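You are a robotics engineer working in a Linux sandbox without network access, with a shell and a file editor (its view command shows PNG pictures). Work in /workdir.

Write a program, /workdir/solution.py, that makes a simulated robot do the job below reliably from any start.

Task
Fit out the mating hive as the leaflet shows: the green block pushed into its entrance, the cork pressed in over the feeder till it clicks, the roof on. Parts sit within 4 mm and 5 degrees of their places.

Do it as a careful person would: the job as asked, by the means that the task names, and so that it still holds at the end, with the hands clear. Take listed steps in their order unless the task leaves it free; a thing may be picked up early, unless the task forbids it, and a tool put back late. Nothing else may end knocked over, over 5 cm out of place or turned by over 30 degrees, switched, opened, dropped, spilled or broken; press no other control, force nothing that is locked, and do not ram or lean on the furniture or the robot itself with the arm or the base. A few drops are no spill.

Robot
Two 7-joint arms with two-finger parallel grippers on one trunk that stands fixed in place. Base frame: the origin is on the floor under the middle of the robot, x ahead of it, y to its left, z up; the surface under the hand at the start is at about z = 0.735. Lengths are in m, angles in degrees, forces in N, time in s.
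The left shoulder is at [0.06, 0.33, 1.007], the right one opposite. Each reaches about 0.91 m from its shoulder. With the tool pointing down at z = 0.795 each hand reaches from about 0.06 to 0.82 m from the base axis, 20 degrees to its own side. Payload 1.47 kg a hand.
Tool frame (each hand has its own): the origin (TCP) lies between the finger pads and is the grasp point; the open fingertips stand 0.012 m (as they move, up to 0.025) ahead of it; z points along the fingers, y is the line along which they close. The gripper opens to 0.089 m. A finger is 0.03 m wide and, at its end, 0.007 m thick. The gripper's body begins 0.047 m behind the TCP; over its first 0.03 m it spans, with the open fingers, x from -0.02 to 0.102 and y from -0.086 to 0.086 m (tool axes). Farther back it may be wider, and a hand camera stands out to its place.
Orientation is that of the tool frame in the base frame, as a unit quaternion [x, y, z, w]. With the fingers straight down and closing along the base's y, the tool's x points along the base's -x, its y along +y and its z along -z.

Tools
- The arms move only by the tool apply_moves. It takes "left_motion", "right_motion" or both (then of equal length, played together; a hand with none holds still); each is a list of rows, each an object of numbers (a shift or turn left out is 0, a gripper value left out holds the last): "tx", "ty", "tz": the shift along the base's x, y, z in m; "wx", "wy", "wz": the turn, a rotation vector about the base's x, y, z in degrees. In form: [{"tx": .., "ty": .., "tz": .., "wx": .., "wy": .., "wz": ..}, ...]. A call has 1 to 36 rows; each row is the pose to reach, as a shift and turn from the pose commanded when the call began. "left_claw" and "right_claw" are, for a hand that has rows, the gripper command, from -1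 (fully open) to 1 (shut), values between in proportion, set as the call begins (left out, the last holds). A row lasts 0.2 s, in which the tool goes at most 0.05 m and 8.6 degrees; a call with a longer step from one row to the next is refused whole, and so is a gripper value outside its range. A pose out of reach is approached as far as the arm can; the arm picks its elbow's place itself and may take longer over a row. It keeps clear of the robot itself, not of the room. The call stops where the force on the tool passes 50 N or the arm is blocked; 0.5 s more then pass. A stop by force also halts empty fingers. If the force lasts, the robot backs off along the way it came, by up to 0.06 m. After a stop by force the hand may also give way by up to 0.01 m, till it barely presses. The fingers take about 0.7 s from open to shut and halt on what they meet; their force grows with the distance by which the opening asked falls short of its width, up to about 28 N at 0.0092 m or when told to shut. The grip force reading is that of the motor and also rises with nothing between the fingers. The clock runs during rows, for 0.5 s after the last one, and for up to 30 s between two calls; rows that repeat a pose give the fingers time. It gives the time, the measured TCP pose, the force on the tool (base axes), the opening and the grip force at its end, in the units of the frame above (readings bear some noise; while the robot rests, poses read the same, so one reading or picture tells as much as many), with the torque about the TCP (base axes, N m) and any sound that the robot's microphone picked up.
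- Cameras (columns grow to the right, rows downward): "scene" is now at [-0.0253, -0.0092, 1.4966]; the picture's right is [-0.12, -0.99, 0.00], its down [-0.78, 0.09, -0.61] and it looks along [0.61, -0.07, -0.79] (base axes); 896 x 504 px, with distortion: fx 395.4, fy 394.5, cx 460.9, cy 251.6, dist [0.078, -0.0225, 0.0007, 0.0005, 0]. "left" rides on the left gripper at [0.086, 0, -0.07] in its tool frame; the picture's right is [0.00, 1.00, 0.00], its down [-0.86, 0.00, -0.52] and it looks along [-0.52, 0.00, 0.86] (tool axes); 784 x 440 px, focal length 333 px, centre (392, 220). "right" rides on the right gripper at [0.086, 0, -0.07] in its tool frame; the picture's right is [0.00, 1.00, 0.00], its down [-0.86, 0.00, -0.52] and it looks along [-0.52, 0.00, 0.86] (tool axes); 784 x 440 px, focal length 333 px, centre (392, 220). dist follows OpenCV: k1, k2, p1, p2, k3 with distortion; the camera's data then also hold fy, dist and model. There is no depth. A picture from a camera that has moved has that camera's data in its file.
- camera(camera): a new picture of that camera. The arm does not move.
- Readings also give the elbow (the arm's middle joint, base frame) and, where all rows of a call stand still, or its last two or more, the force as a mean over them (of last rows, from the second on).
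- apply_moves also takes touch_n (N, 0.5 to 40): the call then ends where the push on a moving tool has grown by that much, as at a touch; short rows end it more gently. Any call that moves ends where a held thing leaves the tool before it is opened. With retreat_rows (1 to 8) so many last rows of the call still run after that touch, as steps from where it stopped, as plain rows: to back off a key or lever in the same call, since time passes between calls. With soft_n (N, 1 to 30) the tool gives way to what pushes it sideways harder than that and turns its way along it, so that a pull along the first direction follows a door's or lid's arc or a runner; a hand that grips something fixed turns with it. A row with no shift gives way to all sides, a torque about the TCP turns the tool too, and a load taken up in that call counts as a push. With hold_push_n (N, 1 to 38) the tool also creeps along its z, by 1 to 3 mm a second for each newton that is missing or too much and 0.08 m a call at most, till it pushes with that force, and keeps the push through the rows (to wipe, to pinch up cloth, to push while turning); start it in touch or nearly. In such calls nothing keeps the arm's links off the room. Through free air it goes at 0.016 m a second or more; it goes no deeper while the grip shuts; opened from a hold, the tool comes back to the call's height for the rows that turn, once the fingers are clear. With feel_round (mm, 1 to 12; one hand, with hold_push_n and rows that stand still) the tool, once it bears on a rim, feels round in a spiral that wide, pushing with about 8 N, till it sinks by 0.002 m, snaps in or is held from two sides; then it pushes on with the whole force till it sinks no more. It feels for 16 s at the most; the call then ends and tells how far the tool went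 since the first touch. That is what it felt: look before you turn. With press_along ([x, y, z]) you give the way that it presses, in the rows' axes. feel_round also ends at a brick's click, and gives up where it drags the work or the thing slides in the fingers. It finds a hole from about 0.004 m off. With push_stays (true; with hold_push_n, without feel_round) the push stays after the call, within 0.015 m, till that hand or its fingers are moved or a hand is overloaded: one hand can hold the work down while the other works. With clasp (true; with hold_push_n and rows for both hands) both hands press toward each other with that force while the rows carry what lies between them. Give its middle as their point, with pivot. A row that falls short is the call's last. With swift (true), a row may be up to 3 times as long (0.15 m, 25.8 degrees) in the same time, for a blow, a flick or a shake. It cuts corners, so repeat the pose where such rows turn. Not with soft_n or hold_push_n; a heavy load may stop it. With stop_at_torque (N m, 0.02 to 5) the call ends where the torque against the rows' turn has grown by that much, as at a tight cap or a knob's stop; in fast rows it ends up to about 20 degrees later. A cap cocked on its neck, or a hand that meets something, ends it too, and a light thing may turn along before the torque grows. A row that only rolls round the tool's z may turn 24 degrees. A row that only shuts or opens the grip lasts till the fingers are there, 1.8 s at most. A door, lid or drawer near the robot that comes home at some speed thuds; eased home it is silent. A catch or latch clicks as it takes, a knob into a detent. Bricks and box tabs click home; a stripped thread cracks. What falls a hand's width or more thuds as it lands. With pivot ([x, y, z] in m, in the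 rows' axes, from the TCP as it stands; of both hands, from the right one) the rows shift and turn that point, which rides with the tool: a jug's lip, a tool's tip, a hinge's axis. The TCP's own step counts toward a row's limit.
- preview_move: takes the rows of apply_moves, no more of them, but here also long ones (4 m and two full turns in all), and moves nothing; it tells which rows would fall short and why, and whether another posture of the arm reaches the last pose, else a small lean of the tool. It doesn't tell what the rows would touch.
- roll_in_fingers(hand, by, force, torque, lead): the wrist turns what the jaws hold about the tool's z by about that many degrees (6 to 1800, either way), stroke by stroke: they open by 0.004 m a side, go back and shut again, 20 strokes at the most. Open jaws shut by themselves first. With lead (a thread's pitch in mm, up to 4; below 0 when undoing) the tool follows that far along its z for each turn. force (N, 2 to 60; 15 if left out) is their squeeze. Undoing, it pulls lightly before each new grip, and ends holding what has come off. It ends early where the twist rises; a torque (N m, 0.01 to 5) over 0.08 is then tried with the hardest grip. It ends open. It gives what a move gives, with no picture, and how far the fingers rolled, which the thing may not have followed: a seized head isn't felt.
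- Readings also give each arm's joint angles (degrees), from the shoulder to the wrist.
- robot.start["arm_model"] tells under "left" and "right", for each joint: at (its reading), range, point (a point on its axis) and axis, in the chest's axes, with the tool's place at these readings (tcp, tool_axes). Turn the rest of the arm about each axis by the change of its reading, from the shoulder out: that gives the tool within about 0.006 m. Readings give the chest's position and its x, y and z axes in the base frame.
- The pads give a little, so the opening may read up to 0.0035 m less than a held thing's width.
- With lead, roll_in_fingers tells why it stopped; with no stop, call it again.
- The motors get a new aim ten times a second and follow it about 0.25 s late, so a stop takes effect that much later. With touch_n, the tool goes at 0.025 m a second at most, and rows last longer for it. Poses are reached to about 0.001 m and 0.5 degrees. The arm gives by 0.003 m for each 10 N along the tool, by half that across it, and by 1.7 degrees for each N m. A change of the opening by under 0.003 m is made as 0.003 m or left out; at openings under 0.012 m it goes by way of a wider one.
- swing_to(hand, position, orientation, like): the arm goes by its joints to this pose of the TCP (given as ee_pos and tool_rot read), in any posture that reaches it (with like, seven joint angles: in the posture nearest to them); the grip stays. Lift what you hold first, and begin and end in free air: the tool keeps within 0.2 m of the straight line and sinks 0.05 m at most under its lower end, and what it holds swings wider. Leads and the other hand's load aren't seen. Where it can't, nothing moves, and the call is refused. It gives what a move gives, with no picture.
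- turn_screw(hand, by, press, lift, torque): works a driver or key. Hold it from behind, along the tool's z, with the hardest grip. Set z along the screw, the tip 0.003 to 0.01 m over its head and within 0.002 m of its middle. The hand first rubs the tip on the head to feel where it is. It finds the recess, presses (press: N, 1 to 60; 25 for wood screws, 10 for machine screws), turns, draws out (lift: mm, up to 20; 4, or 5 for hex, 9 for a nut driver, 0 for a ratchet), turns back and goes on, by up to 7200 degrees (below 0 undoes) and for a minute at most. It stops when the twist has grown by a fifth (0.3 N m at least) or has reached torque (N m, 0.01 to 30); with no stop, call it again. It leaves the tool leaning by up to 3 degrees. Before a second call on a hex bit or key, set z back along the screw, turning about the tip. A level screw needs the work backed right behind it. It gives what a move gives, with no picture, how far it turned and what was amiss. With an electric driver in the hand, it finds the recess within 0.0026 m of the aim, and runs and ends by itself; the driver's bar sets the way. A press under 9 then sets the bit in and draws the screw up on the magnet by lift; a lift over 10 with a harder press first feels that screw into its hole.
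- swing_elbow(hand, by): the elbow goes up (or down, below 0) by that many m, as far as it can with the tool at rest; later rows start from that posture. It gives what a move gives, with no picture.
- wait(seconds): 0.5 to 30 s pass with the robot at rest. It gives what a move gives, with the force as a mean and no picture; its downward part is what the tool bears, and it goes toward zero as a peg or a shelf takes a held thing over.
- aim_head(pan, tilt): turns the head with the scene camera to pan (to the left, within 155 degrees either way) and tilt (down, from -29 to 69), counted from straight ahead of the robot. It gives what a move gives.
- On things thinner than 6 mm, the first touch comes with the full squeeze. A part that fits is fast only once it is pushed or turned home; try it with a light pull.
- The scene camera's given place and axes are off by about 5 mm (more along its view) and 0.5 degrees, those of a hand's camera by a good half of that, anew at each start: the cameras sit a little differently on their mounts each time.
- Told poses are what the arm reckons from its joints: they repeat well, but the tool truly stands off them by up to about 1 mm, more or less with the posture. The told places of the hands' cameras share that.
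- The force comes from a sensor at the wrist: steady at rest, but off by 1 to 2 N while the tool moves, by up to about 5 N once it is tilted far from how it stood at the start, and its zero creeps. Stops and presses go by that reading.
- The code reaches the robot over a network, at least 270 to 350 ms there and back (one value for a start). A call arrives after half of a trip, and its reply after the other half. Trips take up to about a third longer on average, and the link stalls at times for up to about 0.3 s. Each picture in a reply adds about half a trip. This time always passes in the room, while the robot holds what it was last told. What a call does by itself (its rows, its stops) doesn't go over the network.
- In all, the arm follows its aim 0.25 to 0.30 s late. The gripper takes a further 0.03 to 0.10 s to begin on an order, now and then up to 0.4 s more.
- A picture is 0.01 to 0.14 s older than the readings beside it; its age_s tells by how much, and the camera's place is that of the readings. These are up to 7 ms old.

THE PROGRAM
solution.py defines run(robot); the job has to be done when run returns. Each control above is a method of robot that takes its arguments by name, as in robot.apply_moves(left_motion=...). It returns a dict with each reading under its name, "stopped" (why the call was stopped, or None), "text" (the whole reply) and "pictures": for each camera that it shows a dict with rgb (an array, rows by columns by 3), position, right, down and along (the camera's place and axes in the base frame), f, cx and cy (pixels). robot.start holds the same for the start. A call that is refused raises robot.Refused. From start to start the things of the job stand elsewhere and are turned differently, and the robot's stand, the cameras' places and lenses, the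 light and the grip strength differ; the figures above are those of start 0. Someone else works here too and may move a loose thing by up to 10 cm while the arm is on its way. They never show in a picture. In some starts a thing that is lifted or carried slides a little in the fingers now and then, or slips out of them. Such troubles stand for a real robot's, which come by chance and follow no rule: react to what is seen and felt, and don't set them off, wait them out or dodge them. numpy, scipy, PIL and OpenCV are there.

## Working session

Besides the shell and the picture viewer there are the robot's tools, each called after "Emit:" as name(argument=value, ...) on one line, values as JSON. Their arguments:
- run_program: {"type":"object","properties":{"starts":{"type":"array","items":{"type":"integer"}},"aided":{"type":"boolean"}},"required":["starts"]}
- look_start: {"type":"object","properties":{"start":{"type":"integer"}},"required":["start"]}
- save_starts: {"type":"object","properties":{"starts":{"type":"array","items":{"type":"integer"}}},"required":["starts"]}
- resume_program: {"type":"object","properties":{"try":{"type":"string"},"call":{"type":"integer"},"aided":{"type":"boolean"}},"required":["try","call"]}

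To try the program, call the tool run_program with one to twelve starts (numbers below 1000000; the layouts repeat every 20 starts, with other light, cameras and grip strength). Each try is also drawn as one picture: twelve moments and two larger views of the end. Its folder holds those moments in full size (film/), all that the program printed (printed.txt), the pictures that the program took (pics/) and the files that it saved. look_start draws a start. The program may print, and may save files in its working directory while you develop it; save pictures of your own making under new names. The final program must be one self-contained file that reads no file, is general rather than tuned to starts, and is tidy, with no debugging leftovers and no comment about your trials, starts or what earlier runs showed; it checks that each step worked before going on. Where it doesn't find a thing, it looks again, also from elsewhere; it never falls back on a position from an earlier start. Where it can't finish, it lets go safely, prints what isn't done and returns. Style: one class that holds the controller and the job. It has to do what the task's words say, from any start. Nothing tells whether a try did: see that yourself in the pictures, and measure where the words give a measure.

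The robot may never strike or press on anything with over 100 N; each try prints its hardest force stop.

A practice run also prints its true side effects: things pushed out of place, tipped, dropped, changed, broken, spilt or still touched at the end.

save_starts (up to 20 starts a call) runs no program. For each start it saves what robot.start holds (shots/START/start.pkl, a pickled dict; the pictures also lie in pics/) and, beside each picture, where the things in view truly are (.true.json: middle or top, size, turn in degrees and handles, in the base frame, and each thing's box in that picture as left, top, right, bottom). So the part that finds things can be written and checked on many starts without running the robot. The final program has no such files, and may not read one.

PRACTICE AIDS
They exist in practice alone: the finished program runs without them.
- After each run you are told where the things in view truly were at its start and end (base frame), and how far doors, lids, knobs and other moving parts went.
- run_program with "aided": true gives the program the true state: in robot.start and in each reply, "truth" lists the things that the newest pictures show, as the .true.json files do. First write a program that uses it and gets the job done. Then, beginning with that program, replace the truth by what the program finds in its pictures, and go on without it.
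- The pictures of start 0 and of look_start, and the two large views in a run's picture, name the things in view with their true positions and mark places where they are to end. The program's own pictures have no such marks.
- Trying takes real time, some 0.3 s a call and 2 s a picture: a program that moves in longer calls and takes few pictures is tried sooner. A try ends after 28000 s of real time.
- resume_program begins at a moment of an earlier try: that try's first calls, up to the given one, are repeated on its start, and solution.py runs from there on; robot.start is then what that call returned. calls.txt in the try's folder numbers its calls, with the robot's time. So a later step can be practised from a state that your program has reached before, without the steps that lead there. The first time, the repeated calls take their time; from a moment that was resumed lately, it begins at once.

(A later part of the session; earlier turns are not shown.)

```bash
    def view_of(self, camera, picture):
        view = make_view(picture)
        if camera not in self.casts:
            self.casts[camera] = colour_cast(view, TABLE)
        view.cast = self.casts[camera]
        for hand in self.hands:
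            if hand.side == camera:
                view.pose = view.told @ hand.mount
                hand.pose = view.told @ inv(CAMERA)
                hand.offset = hand.pose[:3, 3] - hand.told
                view.hiders = [(finger_shape(round(hand.opening)), hand.pose)]
        self.follow()
        return view

    def look(self, camera):
        return self.view_of(camera, self.robot.camera(camera=camera)["pictures"][camera])

    def obstacles(self, *but):
        """The things whose poses are known, without the given ones and what sits in them."""
        return [t for t in self.things.values()
                if t.pose is not None and not any(b is not None and (t is b or t.base is b) for b in but)]

    def hiders(self, view, *but):
        return view.hiders + [(t.shape, t.pose) for t in self.obstacles(*but)]

    def whole(self, thing):
        """The shape of a thing together with the parts that sit in it."""
        inner = [(colour, carried(part.place, corners))
                 for part in self.parts if part.base is thing for colour, corners in part.solids]
        return make_shape(thing.solids + inner, 4) if inner else thing.shape

    def calibrate(self, hand, views):
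        """Finds how the camera sits on its hand from the outline of the open fingers."""
        solids = finger_solids(OPEN)
        pads = make_shape([s for k, s in enumerate(solids) if k % 5 < 3], 1.0)
        links = make_shape([s for k, s in enumerate(solids) if k % 5 >= 3])
        tool = unknown(inv(CAMERA), (3, 3, 3, 0.4, 0.4, 0.4))
        for reaches in ((22, 16), (10, 5), (3, 2)):
            adjust([tool], [(view, pads, [tool], [(links, view.pose @ tool.pose)]) for view in views], reaches)
        hand.mount = inv(tool.pose @ CAMERA)
        for view in views:
            view.pose = view.told @ hand.mount

    def search(self, view, thing):
        """The best match for a thing anywhere on the table in this view, or None."""
        shape, hiders = self.whole(thing), self.hiders(view, thing)
        yaws = range(-120, -50, 10) if thing is self.leaflet else range(0, 360 // len(thing.turns), 10)
        results = [match(view, shape, start, hiders)
                   for start in guesses(view, shape, thing.colour, np.eye(4), TABLE, hiders, yaws)]
        if results and len(thing.turns) == 1 and thing.grips:
            results.append(match(view, shape, best_of(results).pose @ turned(z=180), hiders))
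        return best_of([r for r in results if r.share > 0.48 and r.colour > 0.45 and r.shown > 0.1 and r.count > 20])

    def confirm(self, view, thing):
        """The match for a thing close to where it is thought to be, or None."""
        shape, hiders = self.whole(thing), self.hiders(view, thing)
        result = match(view, shape, thing.pose, hiders, reaches=(6, 3, 2, 2))
        if result.share < 0.7:
            result = best_of([result, match(view, shape, thing.pose, hiders, reaches=(24, 12, 6, 3, 2))])
        return result if result.share * result.colour > 0.25 and result.count > 20 else None

    def put(self, thing, where):
        """Notes a thing's new pose; of those that look the same, the one nearest to the old pose."""
        old = where if thing.pose is None else thing.pose
        thing.pose = min((where @ turned(z=turn) for turn in thing.turns), key=lambda p: apart(p, old)[1])
        if thing.base:
            thing.place = inv(thing.base.pose) @ thing.pose
        self.follow()

    def observe(self, view, thing):
        """Brings a standing thing's pose up to date from a close view."""
        result = self.confirm(view, thing) or self.search(view, thing)
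        if not result:
            thing.pose = thing.base = None
            raise Setback(f"the {thing.name} isn't where it was")
        self.put(thing, result.pose)

    def observe_held(self, view, hand):
        """Measures how the part lies between the fingers, where it may have slid."""
        part, fits = hand.holds, []
        for spread, reaches in (((2, 0.5, 1, 0.3, 0.7, 0.3), (8, 4, 2, 2)), ((8, 0.5, 8, 0.5, 8, 0.5), (30, 16, 8, 4, 2))):
            slide = unknown(np.eye(4), spread)
            chain = [inv(view.pose) @ hand.pose, slide, inv(hand.grasp)]
            fits.append(adjust([slide], [(view, part.shape, chain, self.hiders(view, part))], reaches)[0])
            fits[-1].slide = slide.pose
        chosen = fits[fits[1].share > fits[0].share + 0.12]
        hand.grasp = hand.grasp @ inv(chosen.slide)
        self.follow()
        return fits

    def overview(self, hand, x, out, turn):
        """A view straight down from high above the table."""
        camera = shifted(x, out * hand.out - 75, 1240) @ turned(z=180 + turn * hand.out) @ DOWN @ turned(z=90)
        self.travel(hand, camera @ inv(CAMERA), OPEN)
        return self.look(hand.side)

    def survey(self):
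        """Looks over the table, from more places if need be, till the pose of every thing is known."""
        first = self.ground is None
        views = {hand.side: [self.view_of(hand.side, self.robot.start["pictures"][hand.side])] if first else []
                 for hand in self.hands}
        sought = [t for t in self.things.values() if not t.base and not self.holder(t) and (t.grips or t.pose is None)]
        for viewpoints in OVERVIEWS:
            for hand in self.hands:
                if not hand.holds:
                    self.park(self.other(hand))
                    views[hand.side] += [self.overview(hand, *viewpoint) for viewpoint in viewpoints]
                    if first:
                        self.calibrate(hand, views[hand.side])
            for thing in sorted(sought, key=lambda t: t is self.leaflet):
                self.locate(thing, views["left"] + views["right"])
            sought = [thing for thing in sought if thing.pose is None]
            if not sought:
                break
        if first:
            self.ground = ConvexHull(np.vstack([carried(t.pose, t.shape.corners)[:, :2] for t in self.obstacles()]))

    def locate(self, thing, views):
        """Finds a thing in several views. One that none of them could show keeps its pose."""
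        result = None
        if thing.pose is not None:
            result = best_of([r for r in (self.confirm(view, thing) for view in views) if r and r.share > 0.5])
            shown = max(colour_match(view, thing.shape, thing.pose, self.hiders(view, thing))[1] for view in views)
            if not result and shown < 0.3:
                return
        result = result or best_of([r for r in (self.search(view, thing) for view in views) if r])
        if result:
            self.put(thing, result.pose)
        else:
            thing.pose = None
            self.follow()

    # ---- planning

    @staticmethod
    def spare_room(tool, opening, obstacles):
        """The room that the hand has to spare in this pose; below 0 it is too near something."""
        spare = 8.0
        for points, margin in ((finger_shape(round(opening)).points, 0.8), (wrist_points(), 5)):
            points = carried(tool, points)
            spare = min([spare, points[:, 2].min() - TABLE - margin]
                        + [room(points, t.shape, t.pose, 14) - margin for t in obstacles])
            if spare < 0:
                break
        return spare

    def effort(self, hand, tools, top, opening, obstacles):
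        """The cost of working in these tool poses after coming down from `top`; infinite where it can't be done."""
        cost, spare = max(strain(hand.side, tool) for tool in tools + [top]), np.inf
        for tool in tools:
            if cost == np.inf or spare < 0:
                return np.inf
            spare = min(spare, self.spare_room(tool, opening, obstacles))
        return cost + 2 / (1 + spare) if spare >= 0 else np.inf

    def pick_cost(self, hand, thing, where, grip):
        """The cost of taking a thing at `where`, or of setting it down there."""
        tool = where @ grip.tool
        if strain(hand.side, tool) == np.inf:
            return np.inf
        around = self.obstacles(thing) + [Record(shape=self.whole(thing), pose=where)]
        top = self.cruising(tool, thing, grip.tool)
        return self.effort(hand, [tool, raised(tool, 25)], top, grip.opening, around)

    def seat_cost(self, hand, part, seat, grip):
        where = self.hive.pose @ seat
        before = where @ shifted(y=-22) if part.name == "block" else raised(where, 25)
        if (strain(hand.side, where @ grip.tool) == np.inf
                or self.crowded(part.shape, before, 4, part, self.hive)):
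            return np.inf
        top = self.cruising(before @ grip.tool, part, grip.tool)
        return self.effort(hand, [where @ grip.tool, before @ grip.tool], top, grip.width + 5, self.obstacles(part))

    def crowded(self, shape, where, margin, *but):
        points = carried(where, shape.points)
        return any(room(points, t.shape, t.pose) < margin for t in self.obstacles(*but))

    def on_ground(self, points, margin):
        """Whether the points lie on the part of the table that the things stood on."""
        return np.max(points[:, :2] @ self.ground.equations[:, :2].T + self.ground.equations[:, 2]) < margin

    def picks(self, part, where):
        """The ways to take a part at `where`, the best first."""
        holder = self.holder(part)
        if holder and where is part.pose:
            return [Record(hand=holder, grip=Record(**{**vars(holder.grip), "tool": holder.grasp}), cost=0.0)]
        found = [Record(hand=hand, grip=grip, cost=grip.cost + self.pick_cost(hand, part, where, grip))
                 for hand, grip in product(self.hands, part.grips)]
        return sorted((pick for pick in found if pick.cost < np.inf), key=lambda pick: pick.cost)

    def direct_plan(self, part, picks):
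        """The best of the picks with which the part can go into the hive, with its seat; or None."""
        best = None
        for pick, seat in product(picks, part.seats):
            if best and pick.cost > best.cost - 0.5:
                break
            cost = pick.cost + self.seat_cost(pick.hand, part, seat, pick.grip)
            if cost < (best.cost if best else np.inf):
                best = Record(thing=part, hand=pick.hand, grip=pick.grip, seat=seat, spot=None, cost=cost)
        return best

    def free_spots(self, part):
        """Places to set a part down: empty slots of the rack for what can't stand, else the open table."""
        if part.name in RACK_PLACES:
            slots = [self.rack.pose @ place for name, place in RACK_PLACES.items() if name[:5] == part.name[:5]]
            return [slot @ turned(z=turn) for slot in slots for turn in part.turns
                    if not any(near(slot, t.pose, 15, 181) for t in self.obstacles(part))]
        reach = make_shape([("table", drum(norm((part.shape.high - part.shape.low)[:2]) / 2, (5, 60)))], 10)
        places = [pose((*p, TABLE)) for p in pixel_grid(self.ground.min_bound, self.ground.max_bound, 25).reshape(-1, 2)]
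        places = [p for p in places if self.on_ground(carried(p, reach.corners), 20)
                  and not self.crowded(reach, p, 15, part)]
        places.sort(key=lambda p: apart(p, self.hive.pose)[0] + norm(p[:2, 3] - (400, 0)))
        return [p @ turned(z=yaw) for p in places[:36:3] for yaw in range(0, 360, 45)]

    def parking_plans(self, part, picks):
        """For each free spot, the best of the picks with which the part can be set down there."""
        for spot in self.free_spots(part):
            plans = [Record(thing=part, hand=p.hand, grip=p.grip, spot=spot,
                            cost=p.cost + self.pick_cost(p.hand, part, spot, p.grip)) for p in picks[:20]]
            yield from [plan for plan in sorted(plans, key=lambda plan: plan.cost)[:1] if plan.cost < np.inf]

    def relay_plan(self, part, picks):
        """How to bring a part to a spot from which it can go into the hive, or None."""
        onward = [Record(hand=hand, grip=grip, cost=grip.cost) for hand, grip in product(self.hands, part.grips)]
        onward = [plan for plan in (self.direct_plan(part, [pick]) for pick in onward) if plan]
        options = []
        for plan in self.parking_plans(part, picks) if onward else []:
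            plan.cost += min(p.cost + self.pick_cost(p.hand, part, plan.spot, p.grip) for p in onward)
            options += [plan] * (plan.cost < np.inf)
            if len(options) == 10:
                break
        return min(options, key=lambda plan: plan.cost, default=None)

    def part_plan(self, part):
        picks = self.picks(part, part.pose)
        return self.direct_plan(part, picks) or self.relay_plan(part, picks)

    def room_plan(self, part):
        """The least slide of the hive after which the part can be fitted, or None."""
        here, picks = self.hive.pose, self.picks(self.hive, self.hive.pose)
        moves = product(range(-125, 126, 25), range(-125, 126, 25), (0, 14, -14, 28, -28, 45, -45, 65, -65, 90, -90))
        for x, y, turn in sorted(moves, key=lambda m: np.hypot(m[0] / 45, m[1] / 45) ** 2 + (m[2] / 28) ** 2)[1:]:
            way = [between(here, spun(shifted(x, y) @ here, turn), share) for share in (1, 0.8, 0.6, 0.4, 0.2)]
            if (not self.on_ground(carried(way[0], self.hive.shape.corners), 20)
                    or any(self.crowded(self.hive.shape, p, 8 if p is way[0] else 2, self.hive) for p in way)):
                continue
            pick = next((p for p in picks if all(self.pick_cost(p.hand, self.hive, w, p.grip) < np.inf for w in way)), None)
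            if pick and all(self.fits_with_hive_at(part, where) for where in way[:2]):
                return Record(thing=self.hive, hand=pick.hand, grip=pick.grip, spot=way[0], cost=pick.cost)
        return None

    def fits_with_hive_at(self, part, where):
        here = self.hive.pose
        self.put(self.hive, where)
        plan = self.part_plan(part)
        self.put(self.hive, here)
        return bool(plan)

    def plan(self, part):
        """The next move for a part: into the hive, to a better spot, out of the hand, or of the hive itself."""
        missing = [t.name for t in (self.hive, self.rack, part) if t.pose is None]
        if missing:
            raise Setback(f"the {missing[0]} can't be found")
        plan = self.part_plan(part)
        if not plan and self.holder(part):
            plan = next(self.parking_plans(part, self.picks(part, part.pose)), None)
        elif not plan:
            plan = self.room_plan(part)
        if not plan:
            raise Setback(f"there is no room to fit the {part.name}")
        return plan

    # ---- handling

    def take(self, hand, thing, grip):
        """Looks at a thing from above, and closes the fingers on it."""
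        planned = thing.pose
        self.travel(hand, self.above(hand, raised(planned @ grip.tool, 60)), OPEN)
        self.observe(self.look(hand.side), thing)
        if len(thing.turns) > 2:
            thing.pose = spun(thing.pose, yaw_of(inv(thing.pose) @ planned))
        if not near(thing.pose, planned, 8, 6):
            raise Setback(f"the {thing.name} has moved")
        goal = thing.pose @ grip.tool
        self.move(hand, [self.above(hand, goal)], grip.opening, step=15, pause=3)
        if not self.sink(hand, goal):
            raise Setback(f"the fingers met something on their way to the {thing.name}")
        self.set_fingers(hand, 0)
        if not max(grip.width - 5, 0.6) < hand.opening < grip.width + 3:
            self.set_fingers(hand, grip.opening)
            raise Setback(f"the fingers missed the {thing.name}")
        off = inv(goal) @ hand.pose
        hand.holds, hand.grip = thing, grip
        hand.grasp = grip.tool @ pose(off[:3, 3] * (1, 0, 1), turn_of(off) * (0, 1, 0))
        thing.base = None

    def let_go(self, hand):
        hand.holds = None
        self.set_fingers(hand, hand.grip.width + 5)
        self.nudge(hand, (0, 0, 30), step=10)
        self.rise(hand)

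    def peeking(self, hand, tool):
        """A pose beside this one from which the camera sees past the held part."""
        part = hand.holds
        sides = [self.above(hand, tool @ shifted(y=way * part.aside)) for way in (-1, 1)]
        return min(sides, key=lambda side: strain(hand.side, side) + norm(side[:2, 3] - SHOULDERS[hand.side][:2]) / 100
                   + 9 * self.crowded(part.shape, side @ inv(hand.grasp), 12, part))

    def line_up(self, hand, base, place):
        """Brings the held part above a place in the hive or the rack, checking both by sight."""
        for _ in range(3):
            goal = self.above(hand, base.pose @ place @ hand.grasp)
            self.travel(hand, self.peeking(hand, goal) if hand.holds.aside else goal)
            view = self.look(hand.side)
            self.observe_held(view, hand)
            self.observe(view, base)
            if near(goal, self.above(hand, base.pose @ place @ hand.grasp), 10, 4):
                return
            if base is self.hive and self.seat_cost(hand, hand.holds, place, self.picks(hand.holds, hand.holds.pose)[0].grip) == np.inf:
                break
        raise Setback(f"the {hand.holds.name} can't be lined up")

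    def look_again(self, hand, base):
        """Renews the poses of the held part and its goal from close by, as far as they show."""
        view = self.look(hand.side)
        self.observe_held(view, hand)
        result = self.confirm(view, base)
        if result and near(result.pose, base.pose, 6, 3):
            self.put(base, result.pose)

    def lower_into(self, hand, base, place):
        """Lowers the held part till it rests in its place, feeling about for the way in."""
        part = hand.holds
        depth = RIM - place[2, 3] - part.shape.low[2]
        for offset in FEELING:
            self.line_up(hand, base, place)
            self.travel(hand, self.above(hand, base.pose @ place @ hand.grasp))
            if part.name.startswith("frame") and self.sink(hand, base.pose @ raised(place, 32) @ hand.grasp):
                self.look_again(hand, base)
            goal = base.pose @ shifted(*offset) @ place @ hand.grasp
            self.move(hand, [raised(goal, hand.pose[2, 3] - goal[2, 3])], step=10)
            touched = not self.sink(hand, raised(goal, -5), 3.5, 3.5)
            if touched and hand.pose[2, 3] - goal[2, 3] < np.clip(depth / 2, 4, 8):
                return self.let_go(hand)
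        raise Setback(f"the {part.name} doesn't go into its place")

    def slide_block(self, hand, seat):
        """Sets the block on the landing board and slides its tongue into the entrance."""
        before = shifted(y=-22) @ seat
        self.line_up(hand, self.hive, seat)
        self.travel(hand, self.hive.pose @ raised(before, 6) @ hand.grasp)
        self.look_again(hand, self.hive)
        self.move(hand, [self.hive.pose @ raised(before, 4) @ hand.grasp], step=3)
        if self.sink(hand, self.hive.pose @ raised(before, -4) @ hand.grasp, 2, 1.2):
            raise Setback("the block doesn't come to rest on the landing board")
        self.nudge(hand, 26 * self.hive.pose[:3, 1] - (0, 0, 0.3), step=2)
        self.let_go(hand)

    def press_cork(self, seat):
        """Presses the cork down with shut fingers till it clicks."""
        top = self.hive.pose @ seat @ shifted(z=24)
        tools = [top @ turned(z=yaw) @ DOWN @ turned(y=tilt) @ shifted(x=12 * np.sign(tilt), z=-fingertip(0))
                 for yaw in range(0, 360, 30) for tilt in (0, 12, 24)]
        hand, tool = min(product(self.hands, tools), key=lambda option: lean(option[1]) / 6 + self.effort(
            option[0], [raised(option[1], 6)], raised(option[1], 60), 0, self.obstacles()))
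        self.park(self.other(hand))
        self.travel(hand, raised(tool, 25), 0)
        if self.sink(hand, raised(tool, -6), 3, 2):
            raise Setback("the cork isn't in the hole")
        rest, clicked = self.reply[f"{hand.side}_contact_force"], False
        while not clicked and norm(hand.force - rest) < 43 and hand.pose[2, 3] > tool[2, 3] - 12:
            pressing = self.nudge(hand, (0, 0, -2 if norm(hand.force - rest) > 32 else -4), step=2)
            clicked = bool(self.reply.get("heard"))
            if not pressing:
                break
        self.nudge(hand, (0, 0, 50), step=8)
        self.rise(hand)
        return hand, clicked

    def inspect(self, hand, part):
        """Looks at a part that has been let go in the hive, and gives its pose there."""
        self.travel(hand, raised(hand.pose, 25), OPEN)
        view = self.look(hand.side)
        before, hive = self.hive.pose, self.confirm(view, self.hive)
        if hive:
            self.put(self.hive, hive.pose)
        shape, hiders = part.shape, self.hiders(view, part)
        results = [match(view, shape, start, hiders, spread, reaches)
                   for start in (part.pose, self.hive.pose @ inv(before) @ part.pose)
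                   for spread, reaches in (((1.5, 1.5, 1, 0.7, 0.7, 1), (6, 3, 2)), ((8, 8, 5, 4, 4, 5), (20, 10, 5, 2)))]
        result = max(results, key=lambda r: r.share - 0.08 * (r is results[1] or r is results[3]))
        if result.share < 0.35:
            part.pose = None
            raise Setback(f"the {part.name} didn't stay in the hive")
        part.pose = result.pose
        return inv(self.hive.pose) @ part.pose

    def fit(self, hand, seat):
        """Puts the held part into its seat and checks that it sits there."""
        part, board = hand.holds, self.things["board"]
        if part.name == "block":
            self.slide_block(hand, seat)
        else:
            if part.name == "cork":
                seat = board.place @ inv(board.seats[0]) @ seat
            self.lower_into(hand, self.hive, seat)
        if part.name == "cork":
            hand, clicked = self.press_cork(seat)
        place = self.inspect(hand, part)
        if not near(place, seat, 3.5, 4):
            raise Setback(f"the {part.name} doesn't sit right")
        part.base, part.place = self.hive, place

    def set_down(self, hand, spot):
        """Sets the held part down on the table or in the rack, or slides the held hive."""
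        thing = hand.holds
        if thing is self.hive:
            self.move(hand, [spot @ hand.grasp], step=8)
            self.let_go(hand)
            self.travel(hand, raised(hand.pose, 30), OPEN)
            self.observe(self.look(hand.side), thing)
        elif thing.name in RACK_PLACES:
            self.lower_into(hand, self.rack, inv(self.rack.pose) @ spot)
            thing.base, thing.place = self.rack, inv(self.rack.pose) @ spot
        else:
            self.travel(hand, self.above(hand, spot @ hand.grasp))
            self.observe_held(self.look(hand.side), hand)
            self.travel(hand, self.above(hand, spot @ hand.grasp))
            self.sink(hand, raised(spot @ hand.grasp, -4), 3)
            if not near(thing.pose, spot, 6, 5):
                raise Setback(f"the {thing.name} can't be set down there")
            self.let_go(hand)
            thing.pose = spot

    def install(self, part):
        """Works on a part till it is fitted; after a setback it looks over the table and plans anew."""
        setbacks = 0
        while part.base is not self.hive:
            plan = None
            try:
                if setbacks:
                    self.survey()
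                plan = self.plan(part)
                self.park(self.other(plan.hand))
                if not plan.hand.holds:
                    self.take(plan.hand, plan.thing, plan.grip)
                if plan.spot is None:
                    self.fit(plan.hand, plan.seat)
                else:
                    self.set_down(plan.hand, plan.spot)
            except Setback:
                setbacks += 1
                if setbacks == 4:
                    raise

    def run(self):
        self.survey()
        for part in self.parts:
            self.install(part)
        for hand in self.hands:
            self.park(hand)


def run(robot):
    HiveFitter(robot).run()
E
cat >> src/30_vision.py <<'E'
def match(view, shape, start, hiders, spread=(30, 30, 0.5, 0.08, 0.08, 10), reaches=(10, 6, 3, 2)):
    """Fits a shape from a rough pose, by default as it stands, and rates how well the picture bears it out."""
    where = unknown(start, spread)
    result = adjust([where], [(view, shape, [inv(view.pose), where], hiders)], reaches)[0]
    result.pose, result.doubt = where.pose, where.doubt
    result.colour, result.shown = colour_match(view, shape, result.pose, hiders)
    return result


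def best_of(results):
    return max(results, key=lambda r: r.share * r.colour * r.shown ** 0.3, default=None)


E
sed -i '/^STANDING = /d' src/50_job.py
cat > t3.py <<'E'
from tr import *
import time,sys
class Fake:
    def __init__(s,d): s.start=d
def job(i):
    d,P=shot(i);J=HiveFitter(Fake(d))
    if 'leaflet' not in P: P['leaflet']=pose((P['rack'][0,3]+235,-150,735),(0,0,-90))
    for k,T in P.items():
        if k[:5] not in('frame','exclu'):J.things[k].pose=T
    J.follow()
    J.ground=ConvexHull(np.vstack([carried(t.pose,t.shape.corners)[:,:2] for t in J.obstacles()]))
    return J
def sim(J):
    line='';t0=time.time()
    for p in J.parts:
        for k in range(4):
            try: pl=J.plan(p)
            except Setback as e: line+=p.name+' NONE | ';break
            if pl.thing is J.hive:
                D=pl.spot-J.hive.pose;line+=f'[hive {pl.hand.side[0].upper()} {D[0,3]:.0f},{D[1,3]:.0f},{yaw_of(inv(J.hive.pose)@pl.spot):.0f}] ';J.put(J.hive,pl.spot);continue
            line+=p.name[:2]+p.name[-1]+f' {pl.hand.side[0].upper()}{"*" if pl.spot is not None else ""}{lean(pl.grip.tool):.0f} {pl.cost:.1f}| '
            if pl.spot is None:break
            p.base=None;p.pose=pl.spot
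        p.base,p.place=J.hive,p.seats[0];J.follow()
    return line+'%.0fs'%(time.time()-t0)
if __name__=='__main__':
  for i in map(int,sys.argv[1:]): print(i,sim(job(i)),flush=True)
E
sh build.sh; (timeout 550 python3 t3.py 0 1 2 3 4 5 6 7 8 9 > /tmp/a.txt 2>&1 &  timeout 550 python3 t3.py 10 11 12 13 14 17 18 19 15 16 > /tmp/b.txt 2>&1; wait); cat /tmp/a.txt /tmp/b.txt
```

```text
Traceback (most recent call last):
  File "/workdir/dev/t3.py", line 27, in <module>
    for i in map(int,sys.argv[1:]): print(i,sim(job(i)),flush=True)
                                            ~~~^^^^^^^^
  File "/workdir/dev/t3.py", line 17, in sim
    try: pl=J.plan(p)
            ~~~~~~^^^
  File "/workdir/dev/sol.py", line 1055, in plan
    plan = self.part_plan(part)
  File "/workdir/dev/sol.py", line 1027, in part_plan
    return self.direct_plan(part, picks) or self.relay_plan(part, picks)
                                            ~~~~~~~~~~~~~~~^^^^^^^^^^^^^
  File "/workdir/dev/sol.py", line 1020, in relay_plan
    options += [plan] * (plan.cost < np.inf)
               ~~~~~~~^~~~~~~~~~~~~~~~~~~~~~
TypeError: can't multiply sequence by non-int of type 'numpy.bool'
10 blk L8 2.6| exr R0 0.4| fer R0 0.8| fr1 R0 0.8| fr2 R0 0.8| fr3 L15 1.1| fr4 L0 2.0| bod L15 1.0| cok R0 0.8| rof R0 0.6| 2s
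Traceback (most recent call last):
  File "/workdir/dev/t3.py", line 27, in <module>
    for i in map(int,sys.argv[1:]): print(i,sim(job(i)),flush=True)
                                            ~~~^^^^^^^^
  File "/workdir/dev/t3.py", line 17, in sim
    try: pl=J.plan(p)
            ~~~~~~^^^
  File "/workdir/dev/sol.py", line 1055, in plan
    plan = self.part_plan(part)
  File "/workdir/dev/sol.py", line 1027, in part_plan
    return self.direct_plan(part, picks) or self.relay_plan(part, picks)
                                            ~~~~~~~~~~~~~~~^^^^^^^^^^^^^
  File "/workdir/dev/sol.py", line 1020, in relay_plan
    options += [plan] * (plan.cost < np.inf)
               ~~~~~~~^~~~~~~~~~~~~~~~~~~~~~
TypeError: can't multiply sequence by non-int of type 'numpy.bool'
```

```bash
cd /workdir/dev; wc -l src/*.py; cat build.sh; cat src/10_geometry.py src/20_shapes.py
```

```text
  121 src/10_geometry.py
  130 src/20_shapes.py
  246 src/30_vision.py
  137 src/40_reach.py
  623 src/50_job.py
 1257 total
#!/bin/sh
# build.sh [final | drv.py [RUN CALL]]
cd /workdir/dev
cat src/*.py > sol.py
if [ "$1" = final ]; then cp sol.py ../solution.py
elif [ -n "$1" ]; then { cat sol.py rec.py; [ -n "$2" ] && python3 snap.py $2 $3; cat "$1"; } > ../solution.py; fi
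"""Fits out the mating hive: entrance block, queen excluder, feeder, frames, crown board, cork, roof.

Every thing has a model made of convex solids. The models are matched to the pictures to find the
things, and they are used to choose grasps that leave room for the hand. Lengths are in mm, angles
in degrees, forces in N; a pose is a 4 x 4 matrix.
"""
from functools import cache
from itertools import combinations, product
from types import SimpleNamespace as Record

import cv2
import numpy as np
from numpy.linalg import inv, norm
from scipy.spatial import ConvexHull
from scipy.spatial.transform import Rotation


# ---------------------------------------------------------------- geometry

def pose(shift=(0, 0, 0), turn=(0, 0, 0)):
    """The pose with this origin and this rotation vector."""
    matrix = np.eye(4)
    matrix[:3, :3] = cv2.Rodrigues(np.radians(turn, dtype=float))[0]
    matrix[:3, 3] = shift
    return matrix


def shifted(x=0, y=0, z=0):
    return pose((x, y, z))


def turned(x=0, y=0, z=0):
    return pose(turn=(x, y, z))


def turn_of(matrix):
    return Rotation.from_matrix(matrix[:3, :3]).as_rotvec(degrees=True)


def yaw_of(matrix):
    return np.degrees(np.arctan2(matrix[1, 0], matrix[0, 0]))


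def apart(a, b):
    """The distance and the angle between two poses."""
    return norm(a[:3, 3] - b[:3, 3]), norm(turn_of(inv(a) @ b))


def carried(matrix, points):
    return np.asarray(points, float) @ matrix[:3, :3].T + matrix[:3, 3]


def unit(vectors):
    return vectors / (norm(vectors, axis=-1, keepdims=True) + 1e-12)


def box(x, y, z):
    """Corners of a box; each extent is a pair of limits or a half width."""
    return np.array(list(product(*[(-e, e) if np.isscalar(e) else e for e in (x, y, z)])), float)


def drum(radius, z, x=0):
    """Corners of an upright cylinder between the two heights z."""
    angles = np.radians(np.arange(0, 360, 15))
    return np.array([(x + radius * np.cos(a), radius * np.sin(a), h) for a in angles for h in z])


def make_shape(solids, spacing=3.0):
    """Turns (colour, corners) solids into face planes and points along the edges."""
    planes, colours, owner, points, tangents = [], [], [], [], []
    for index, (colour, corners) in enumerate(solids):
        faces = ConvexHull(corners).equations
        faces = faces[np.unique(faces.round(4) + 0.0, axis=0, return_index=True)[1]]
        planes += list(faces)
        colours += [list(COLOURS).index(colour)] * len(faces)
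        owner += [index] * len(faces)
        on_face = np.abs(corners @ faces[:, :3].T + faces[:, 3]) < 1e-3
        for a, b in combinations(range(len(corners)), 2):
            if np.sum(on_face[a] & on_face[b]) >= 2:
                edge = corners[b] - corners[a]
                count = max(1, round(norm(edge) / spacing))
                points += [corners[a] + edge * (k + 0.5) / count for k in range(count)]
                tangents += [unit(edge)] * count
    planes, corners = np.array(planes), np.vstack([corners for _, corners in solids])
    low, high = corners.min(0), corners.max(0)
    return Record(normals=planes[:, :3], offsets=-planes[:, 3], colours=np.array(colours),
                  owner=np.array(owner), first=np.searchsorted(owner, range(len(solids))),
                  points=np.array(points), tangents=np.array(tangents), corners=corners,
                  low=low, high=high, middle=(low + high) / 2)


def cast(shape, in_camera, rays):
    """Depth at which each camera ray meets the shape (or inf), and the face it meets (or -1)."""
    to_shape = inv(in_camera)
    origin, rays = to_shape[:3, 3], rays @ to_shape[:3, :3].T + 1e-9
    depth, face = np.full(len(rays), np.inf), np.full(len(rays), -1)
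    bounds = np.sort([(shape.low - origin) / rays, (shape.high - origin) / rays], axis=0)
    near = np.flatnonzero(np.maximum(bounds[0].max(1), 0) < bounds[1].min(1))
    if len(near):
        slope = rays[near] @ shape.normals.T + 1e-12
        cross = (shape.offsets - shape.normals @ origin) / slope
        inward = np.where(slope < 0, cross, -np.inf)
        enter = np.maximum.reduceat(inward, shape.first, axis=1)
        leave = np.minimum.reduceat(np.where(slope > 0, cross, np.inf), shape.first, axis=1)
        enter[(enter >= leave) | (enter <= 0)] = np.inf
        depth[near] = enter.min(1)
        face[near] = np.where(shape.owner == enter.argmin(1)[:, None], inward, -np.inf).argmax(1)
        face[np.isinf(depth)] = -1
    return depth, face


def room(points, shape, where, enough=25.0):
    """How far the nearest of the points keeps from a shape, up to `enough`."""
    local = (points - where[:3, 3]) @ where[:3, :3]
    local = local[np.all((local > shape.low - enough) & (local < shape.high + enough), axis=1)]
    if not len(local):
        return enough
    outside = np.maximum.reduceat(local @ shape.normals.T - shape.offsets, shape.first, axis=1)
    return min(enough, outside.min())


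# ---------------------------------------------------------------- the things

# Mean and spread of each colour's tint: red over green, blue over green and lightness (see tint_of).
COLOURS = {
    "blue": ((-0.47, 0.55, 0.0), (0.16, 0.17, 1.2)),
    "red": ((1.35, -0.12, -1.2), (0.32, 0.15, 0.8)),
    "green": ((-0.8, -0.5, -0.6), (0.2, 0.11, 0.8)),
    "yellow": ((0.27, -1.28, -0.3), (0.1, 0.2, 0.7)),
    "felt": ((-0.27, -0.01, -0.6), (0.07, 0.06, 0.45)),
    "pine": ((0.35, -0.52, 0.2), (0.09, 0.1, 0.8)),
    "ply": ((0.26, -0.38, -0.55), (0.08, 0.09, 0.7)),
    "beech": ((0.43, -0.36, -0.6), (0.08, 0.06, 0.7)),
    "cork": ((0.49, -0.48, 0.0), (0.1, 0.09, 0.7)),
    "wax": ((0.38, -0.8, -1.3), (0.1, 0.2, 0.6)),
    "steel": ((-0.05, 0.12, -0.1), (0.08, 0.1, 0.9)),
    "white": ((-0.02, 0.02, 0.7), (0.1, 0.1, 0.9)),
    "black": ((0.0, 0.05, -1.6), (0.08, 0.08, 0.45)),
    "hole": ((0.3, -0.15, -1.9), (0.25, 0.15, 0.5)),
    "table": ((0.28, -0.12, -0.85), (0.08, 0.06, 0.4)),
}
COLOUR_MEANS, COLOUR_SPREADS = np.transpose(list(COLOURS.values()), (1, 0, 2))

# The hive's x runs toward the feeder's bay, and the entrance is in the wall at -y.
RIM, LEDGE, FLOOR = 126, 118, 12
ENTRANCE_X, RAILS_X, FEEDER_X, HOLE_X = -35, 45, 76.5, 77
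HIVE_NOTCHES = (19, -15, -49, -83)
RACK_NOTCHES = (63, 21, -21, -63)


def hive_solids():
    door = (ENTRANCE_X - 25, ENTRANCE_X + 25)
    solids = [("ply", box(114, 68, (0, FLOOR))),
              ("yellow", box((-85, 15), (-108, -68), (0, FLOOR))),
              ("blue", box((-114, door[0]), (-68, -52), (FLOOR, 102))),
              ("blue", box(door, (-68, -52), (31, 102))),
              ("blue", box((door[1], 114), (-68, -52), (FLOOR, 102))),
              ("blue", box(114, (52, 68), (FLOOR, 102)))]
    teeth = np.reshape(sorted([-107, 107] + [x + e for x in HIVE_NOTCHES for e in (-9, 9)]), (-1, 2))
    for side in (-1, 1):
        ledge = (52 * side, 61 * side)
        solids += [("blue", box((102 * side, 114 * side), 52, (FLOOR, 102))),
                   ("blue", box((107 * side, 114 * side), 61, (102, RIM))),
                   ("blue", box(114, (61 * side, 68 * side), (102, RIM))),
                   ("ply", box((102 * side, 107 * side), 52, (102, LEDGE)))]
        solids += [("ply", box((RAILS_X + 3 * s, RAILS_X + 6.5 * s), (47 * side, 52 * side), (FLOOR, 102)))
                   for s in (-1, 1)]
        solids += [("ply", np.vstack([box((a, b), ledge, (102, LEDGE - 2)),
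                                      box((a + 2, b - 2), ledge, [LEDGE])])) for a, b in teeth]
    return solids


def frame_solids():
    return [("pine", box(8, 60, (-14, 0))), ("pine", box(7, 40.5, (-96, -91))),
            ("pine", box(7, (-47, -40.5), (-96, -14))), ("pine", box(7, (40.5, 47), (-96, -14))),
            ("wax", box(1, 40.5, (-91, -14)))]


def excluder_solids():
    return [("steel", box(2, 51, (-103, 0)))]


def rack_solids():
    solids = [("beech", box((-88, 131), 66, (0, 10)))]
    teeth = np.reshape(sorted([-87, 87] + [x + e for x in RACK_NOTCHES for e in (-10.5, 10.5)]), (-1, 2))
    for side in (-1, 1):
        rail = (52 * side, 66 * side)
        solids += [("beech", box(87, rail, (85, 100))),
                   ("beech", box((109 + 4.5 * side, 109 + 14 * side), 45, (10, 35)))]
        solids += [("beech", box(tuple(x), rail, (100, 104))) for x in teeth]
        solids += [("beech", box(tuple(x), rail, (10, 85))) for x in teeth[[0, -1]]]
    return solids


def feeder_solids():
    solids = [("red", box(20, 47, (0, 3))), ("white", box(20, 5, (58, 102)))]
    for side in (-1, 1):
        solids += [("red", box((20 * side, 23 * side), 50, (0, 102))),
                   ("red", box(20, (47 * side, 50 * side), (0, 102)))]
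    return solids


def block_solids():
    return [("green", box(29, (-19, 3), (0, 22))),
            ("green", np.vstack([box(24, (3, 17), (0, 18)), box(22, [19], (2, 16))]))]


def board_solids():
    return [("pine", box(106, 60, (0, 6))), ("beech", box(40, 9, (6, 24))),
            ("hole", drum(11, (1, 6.02), HOLE_X))]


def cork_solids():
    return [("cork", np.vstack([drum(15, (6, 22.5)), drum(13.6, [24])])), ("cork", drum(10.5, (0, 6)))]


def roof_solids():
    solids = [("white", np.vstack([box(123, 77, (0, 34)), box(123, [0], [58])])),
              ("white", box(128, 9, (60, 82)))]
    return solids + [("felt", np.vstack([box(128, [0], (59, 63)), box(128, [y], (33.5, 37.5))]))
                     for y in (-83, 83)]


def leaflet_solids():
    return [("white", np.vstack([box(210, (-96, -93), [0]), box(210, (93, 96), [265])]))]


def fingertip(opening):
    """How far the fingertips stand ahead of the TCP; the fingers swing on links 55 long."""
    return np.sqrt(55 ** 2 - (opening / 2 - 8.9) ** 2) - 30.5


def finger_solids(opening):
    solids = []
    for side in (-1, 1):
        for corners in (box(15.2, (0.4, 2), (-38, -0.5)), box(16.3, (2, 6.9), (-37, -2.7)),
                        box(10.8, (6.9, 12), (-45, -11)), box(17, (5, 19), (-54, -38)),
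                        np.vstack([box(9, (8, 22), [-50]), box(9, (28, 42), (-82, -70))])):
            solids.append(("black", (corners + (0, opening / 2, fingertip(opening))) * (1, side, 1)))
    return solids


def wrist_solids():
    """The gripper's body, the wrist behind it and the hand camera on its stalk."""
    camera = shifted(86.3, 0, -70.1) @ turned(y=-31.2)
    return [("white", np.vstack([box(20, 50, [-47]), box(25, 52, [-85]), drum(37, [-150])])),
            ("white", drum(39, (-290, -150))),
            ("black", carried(camera, box(14, 14, (-25, 1)))),
            ("black", carried(camera, box((-65, -14), 5, (-22, -11))))]
```

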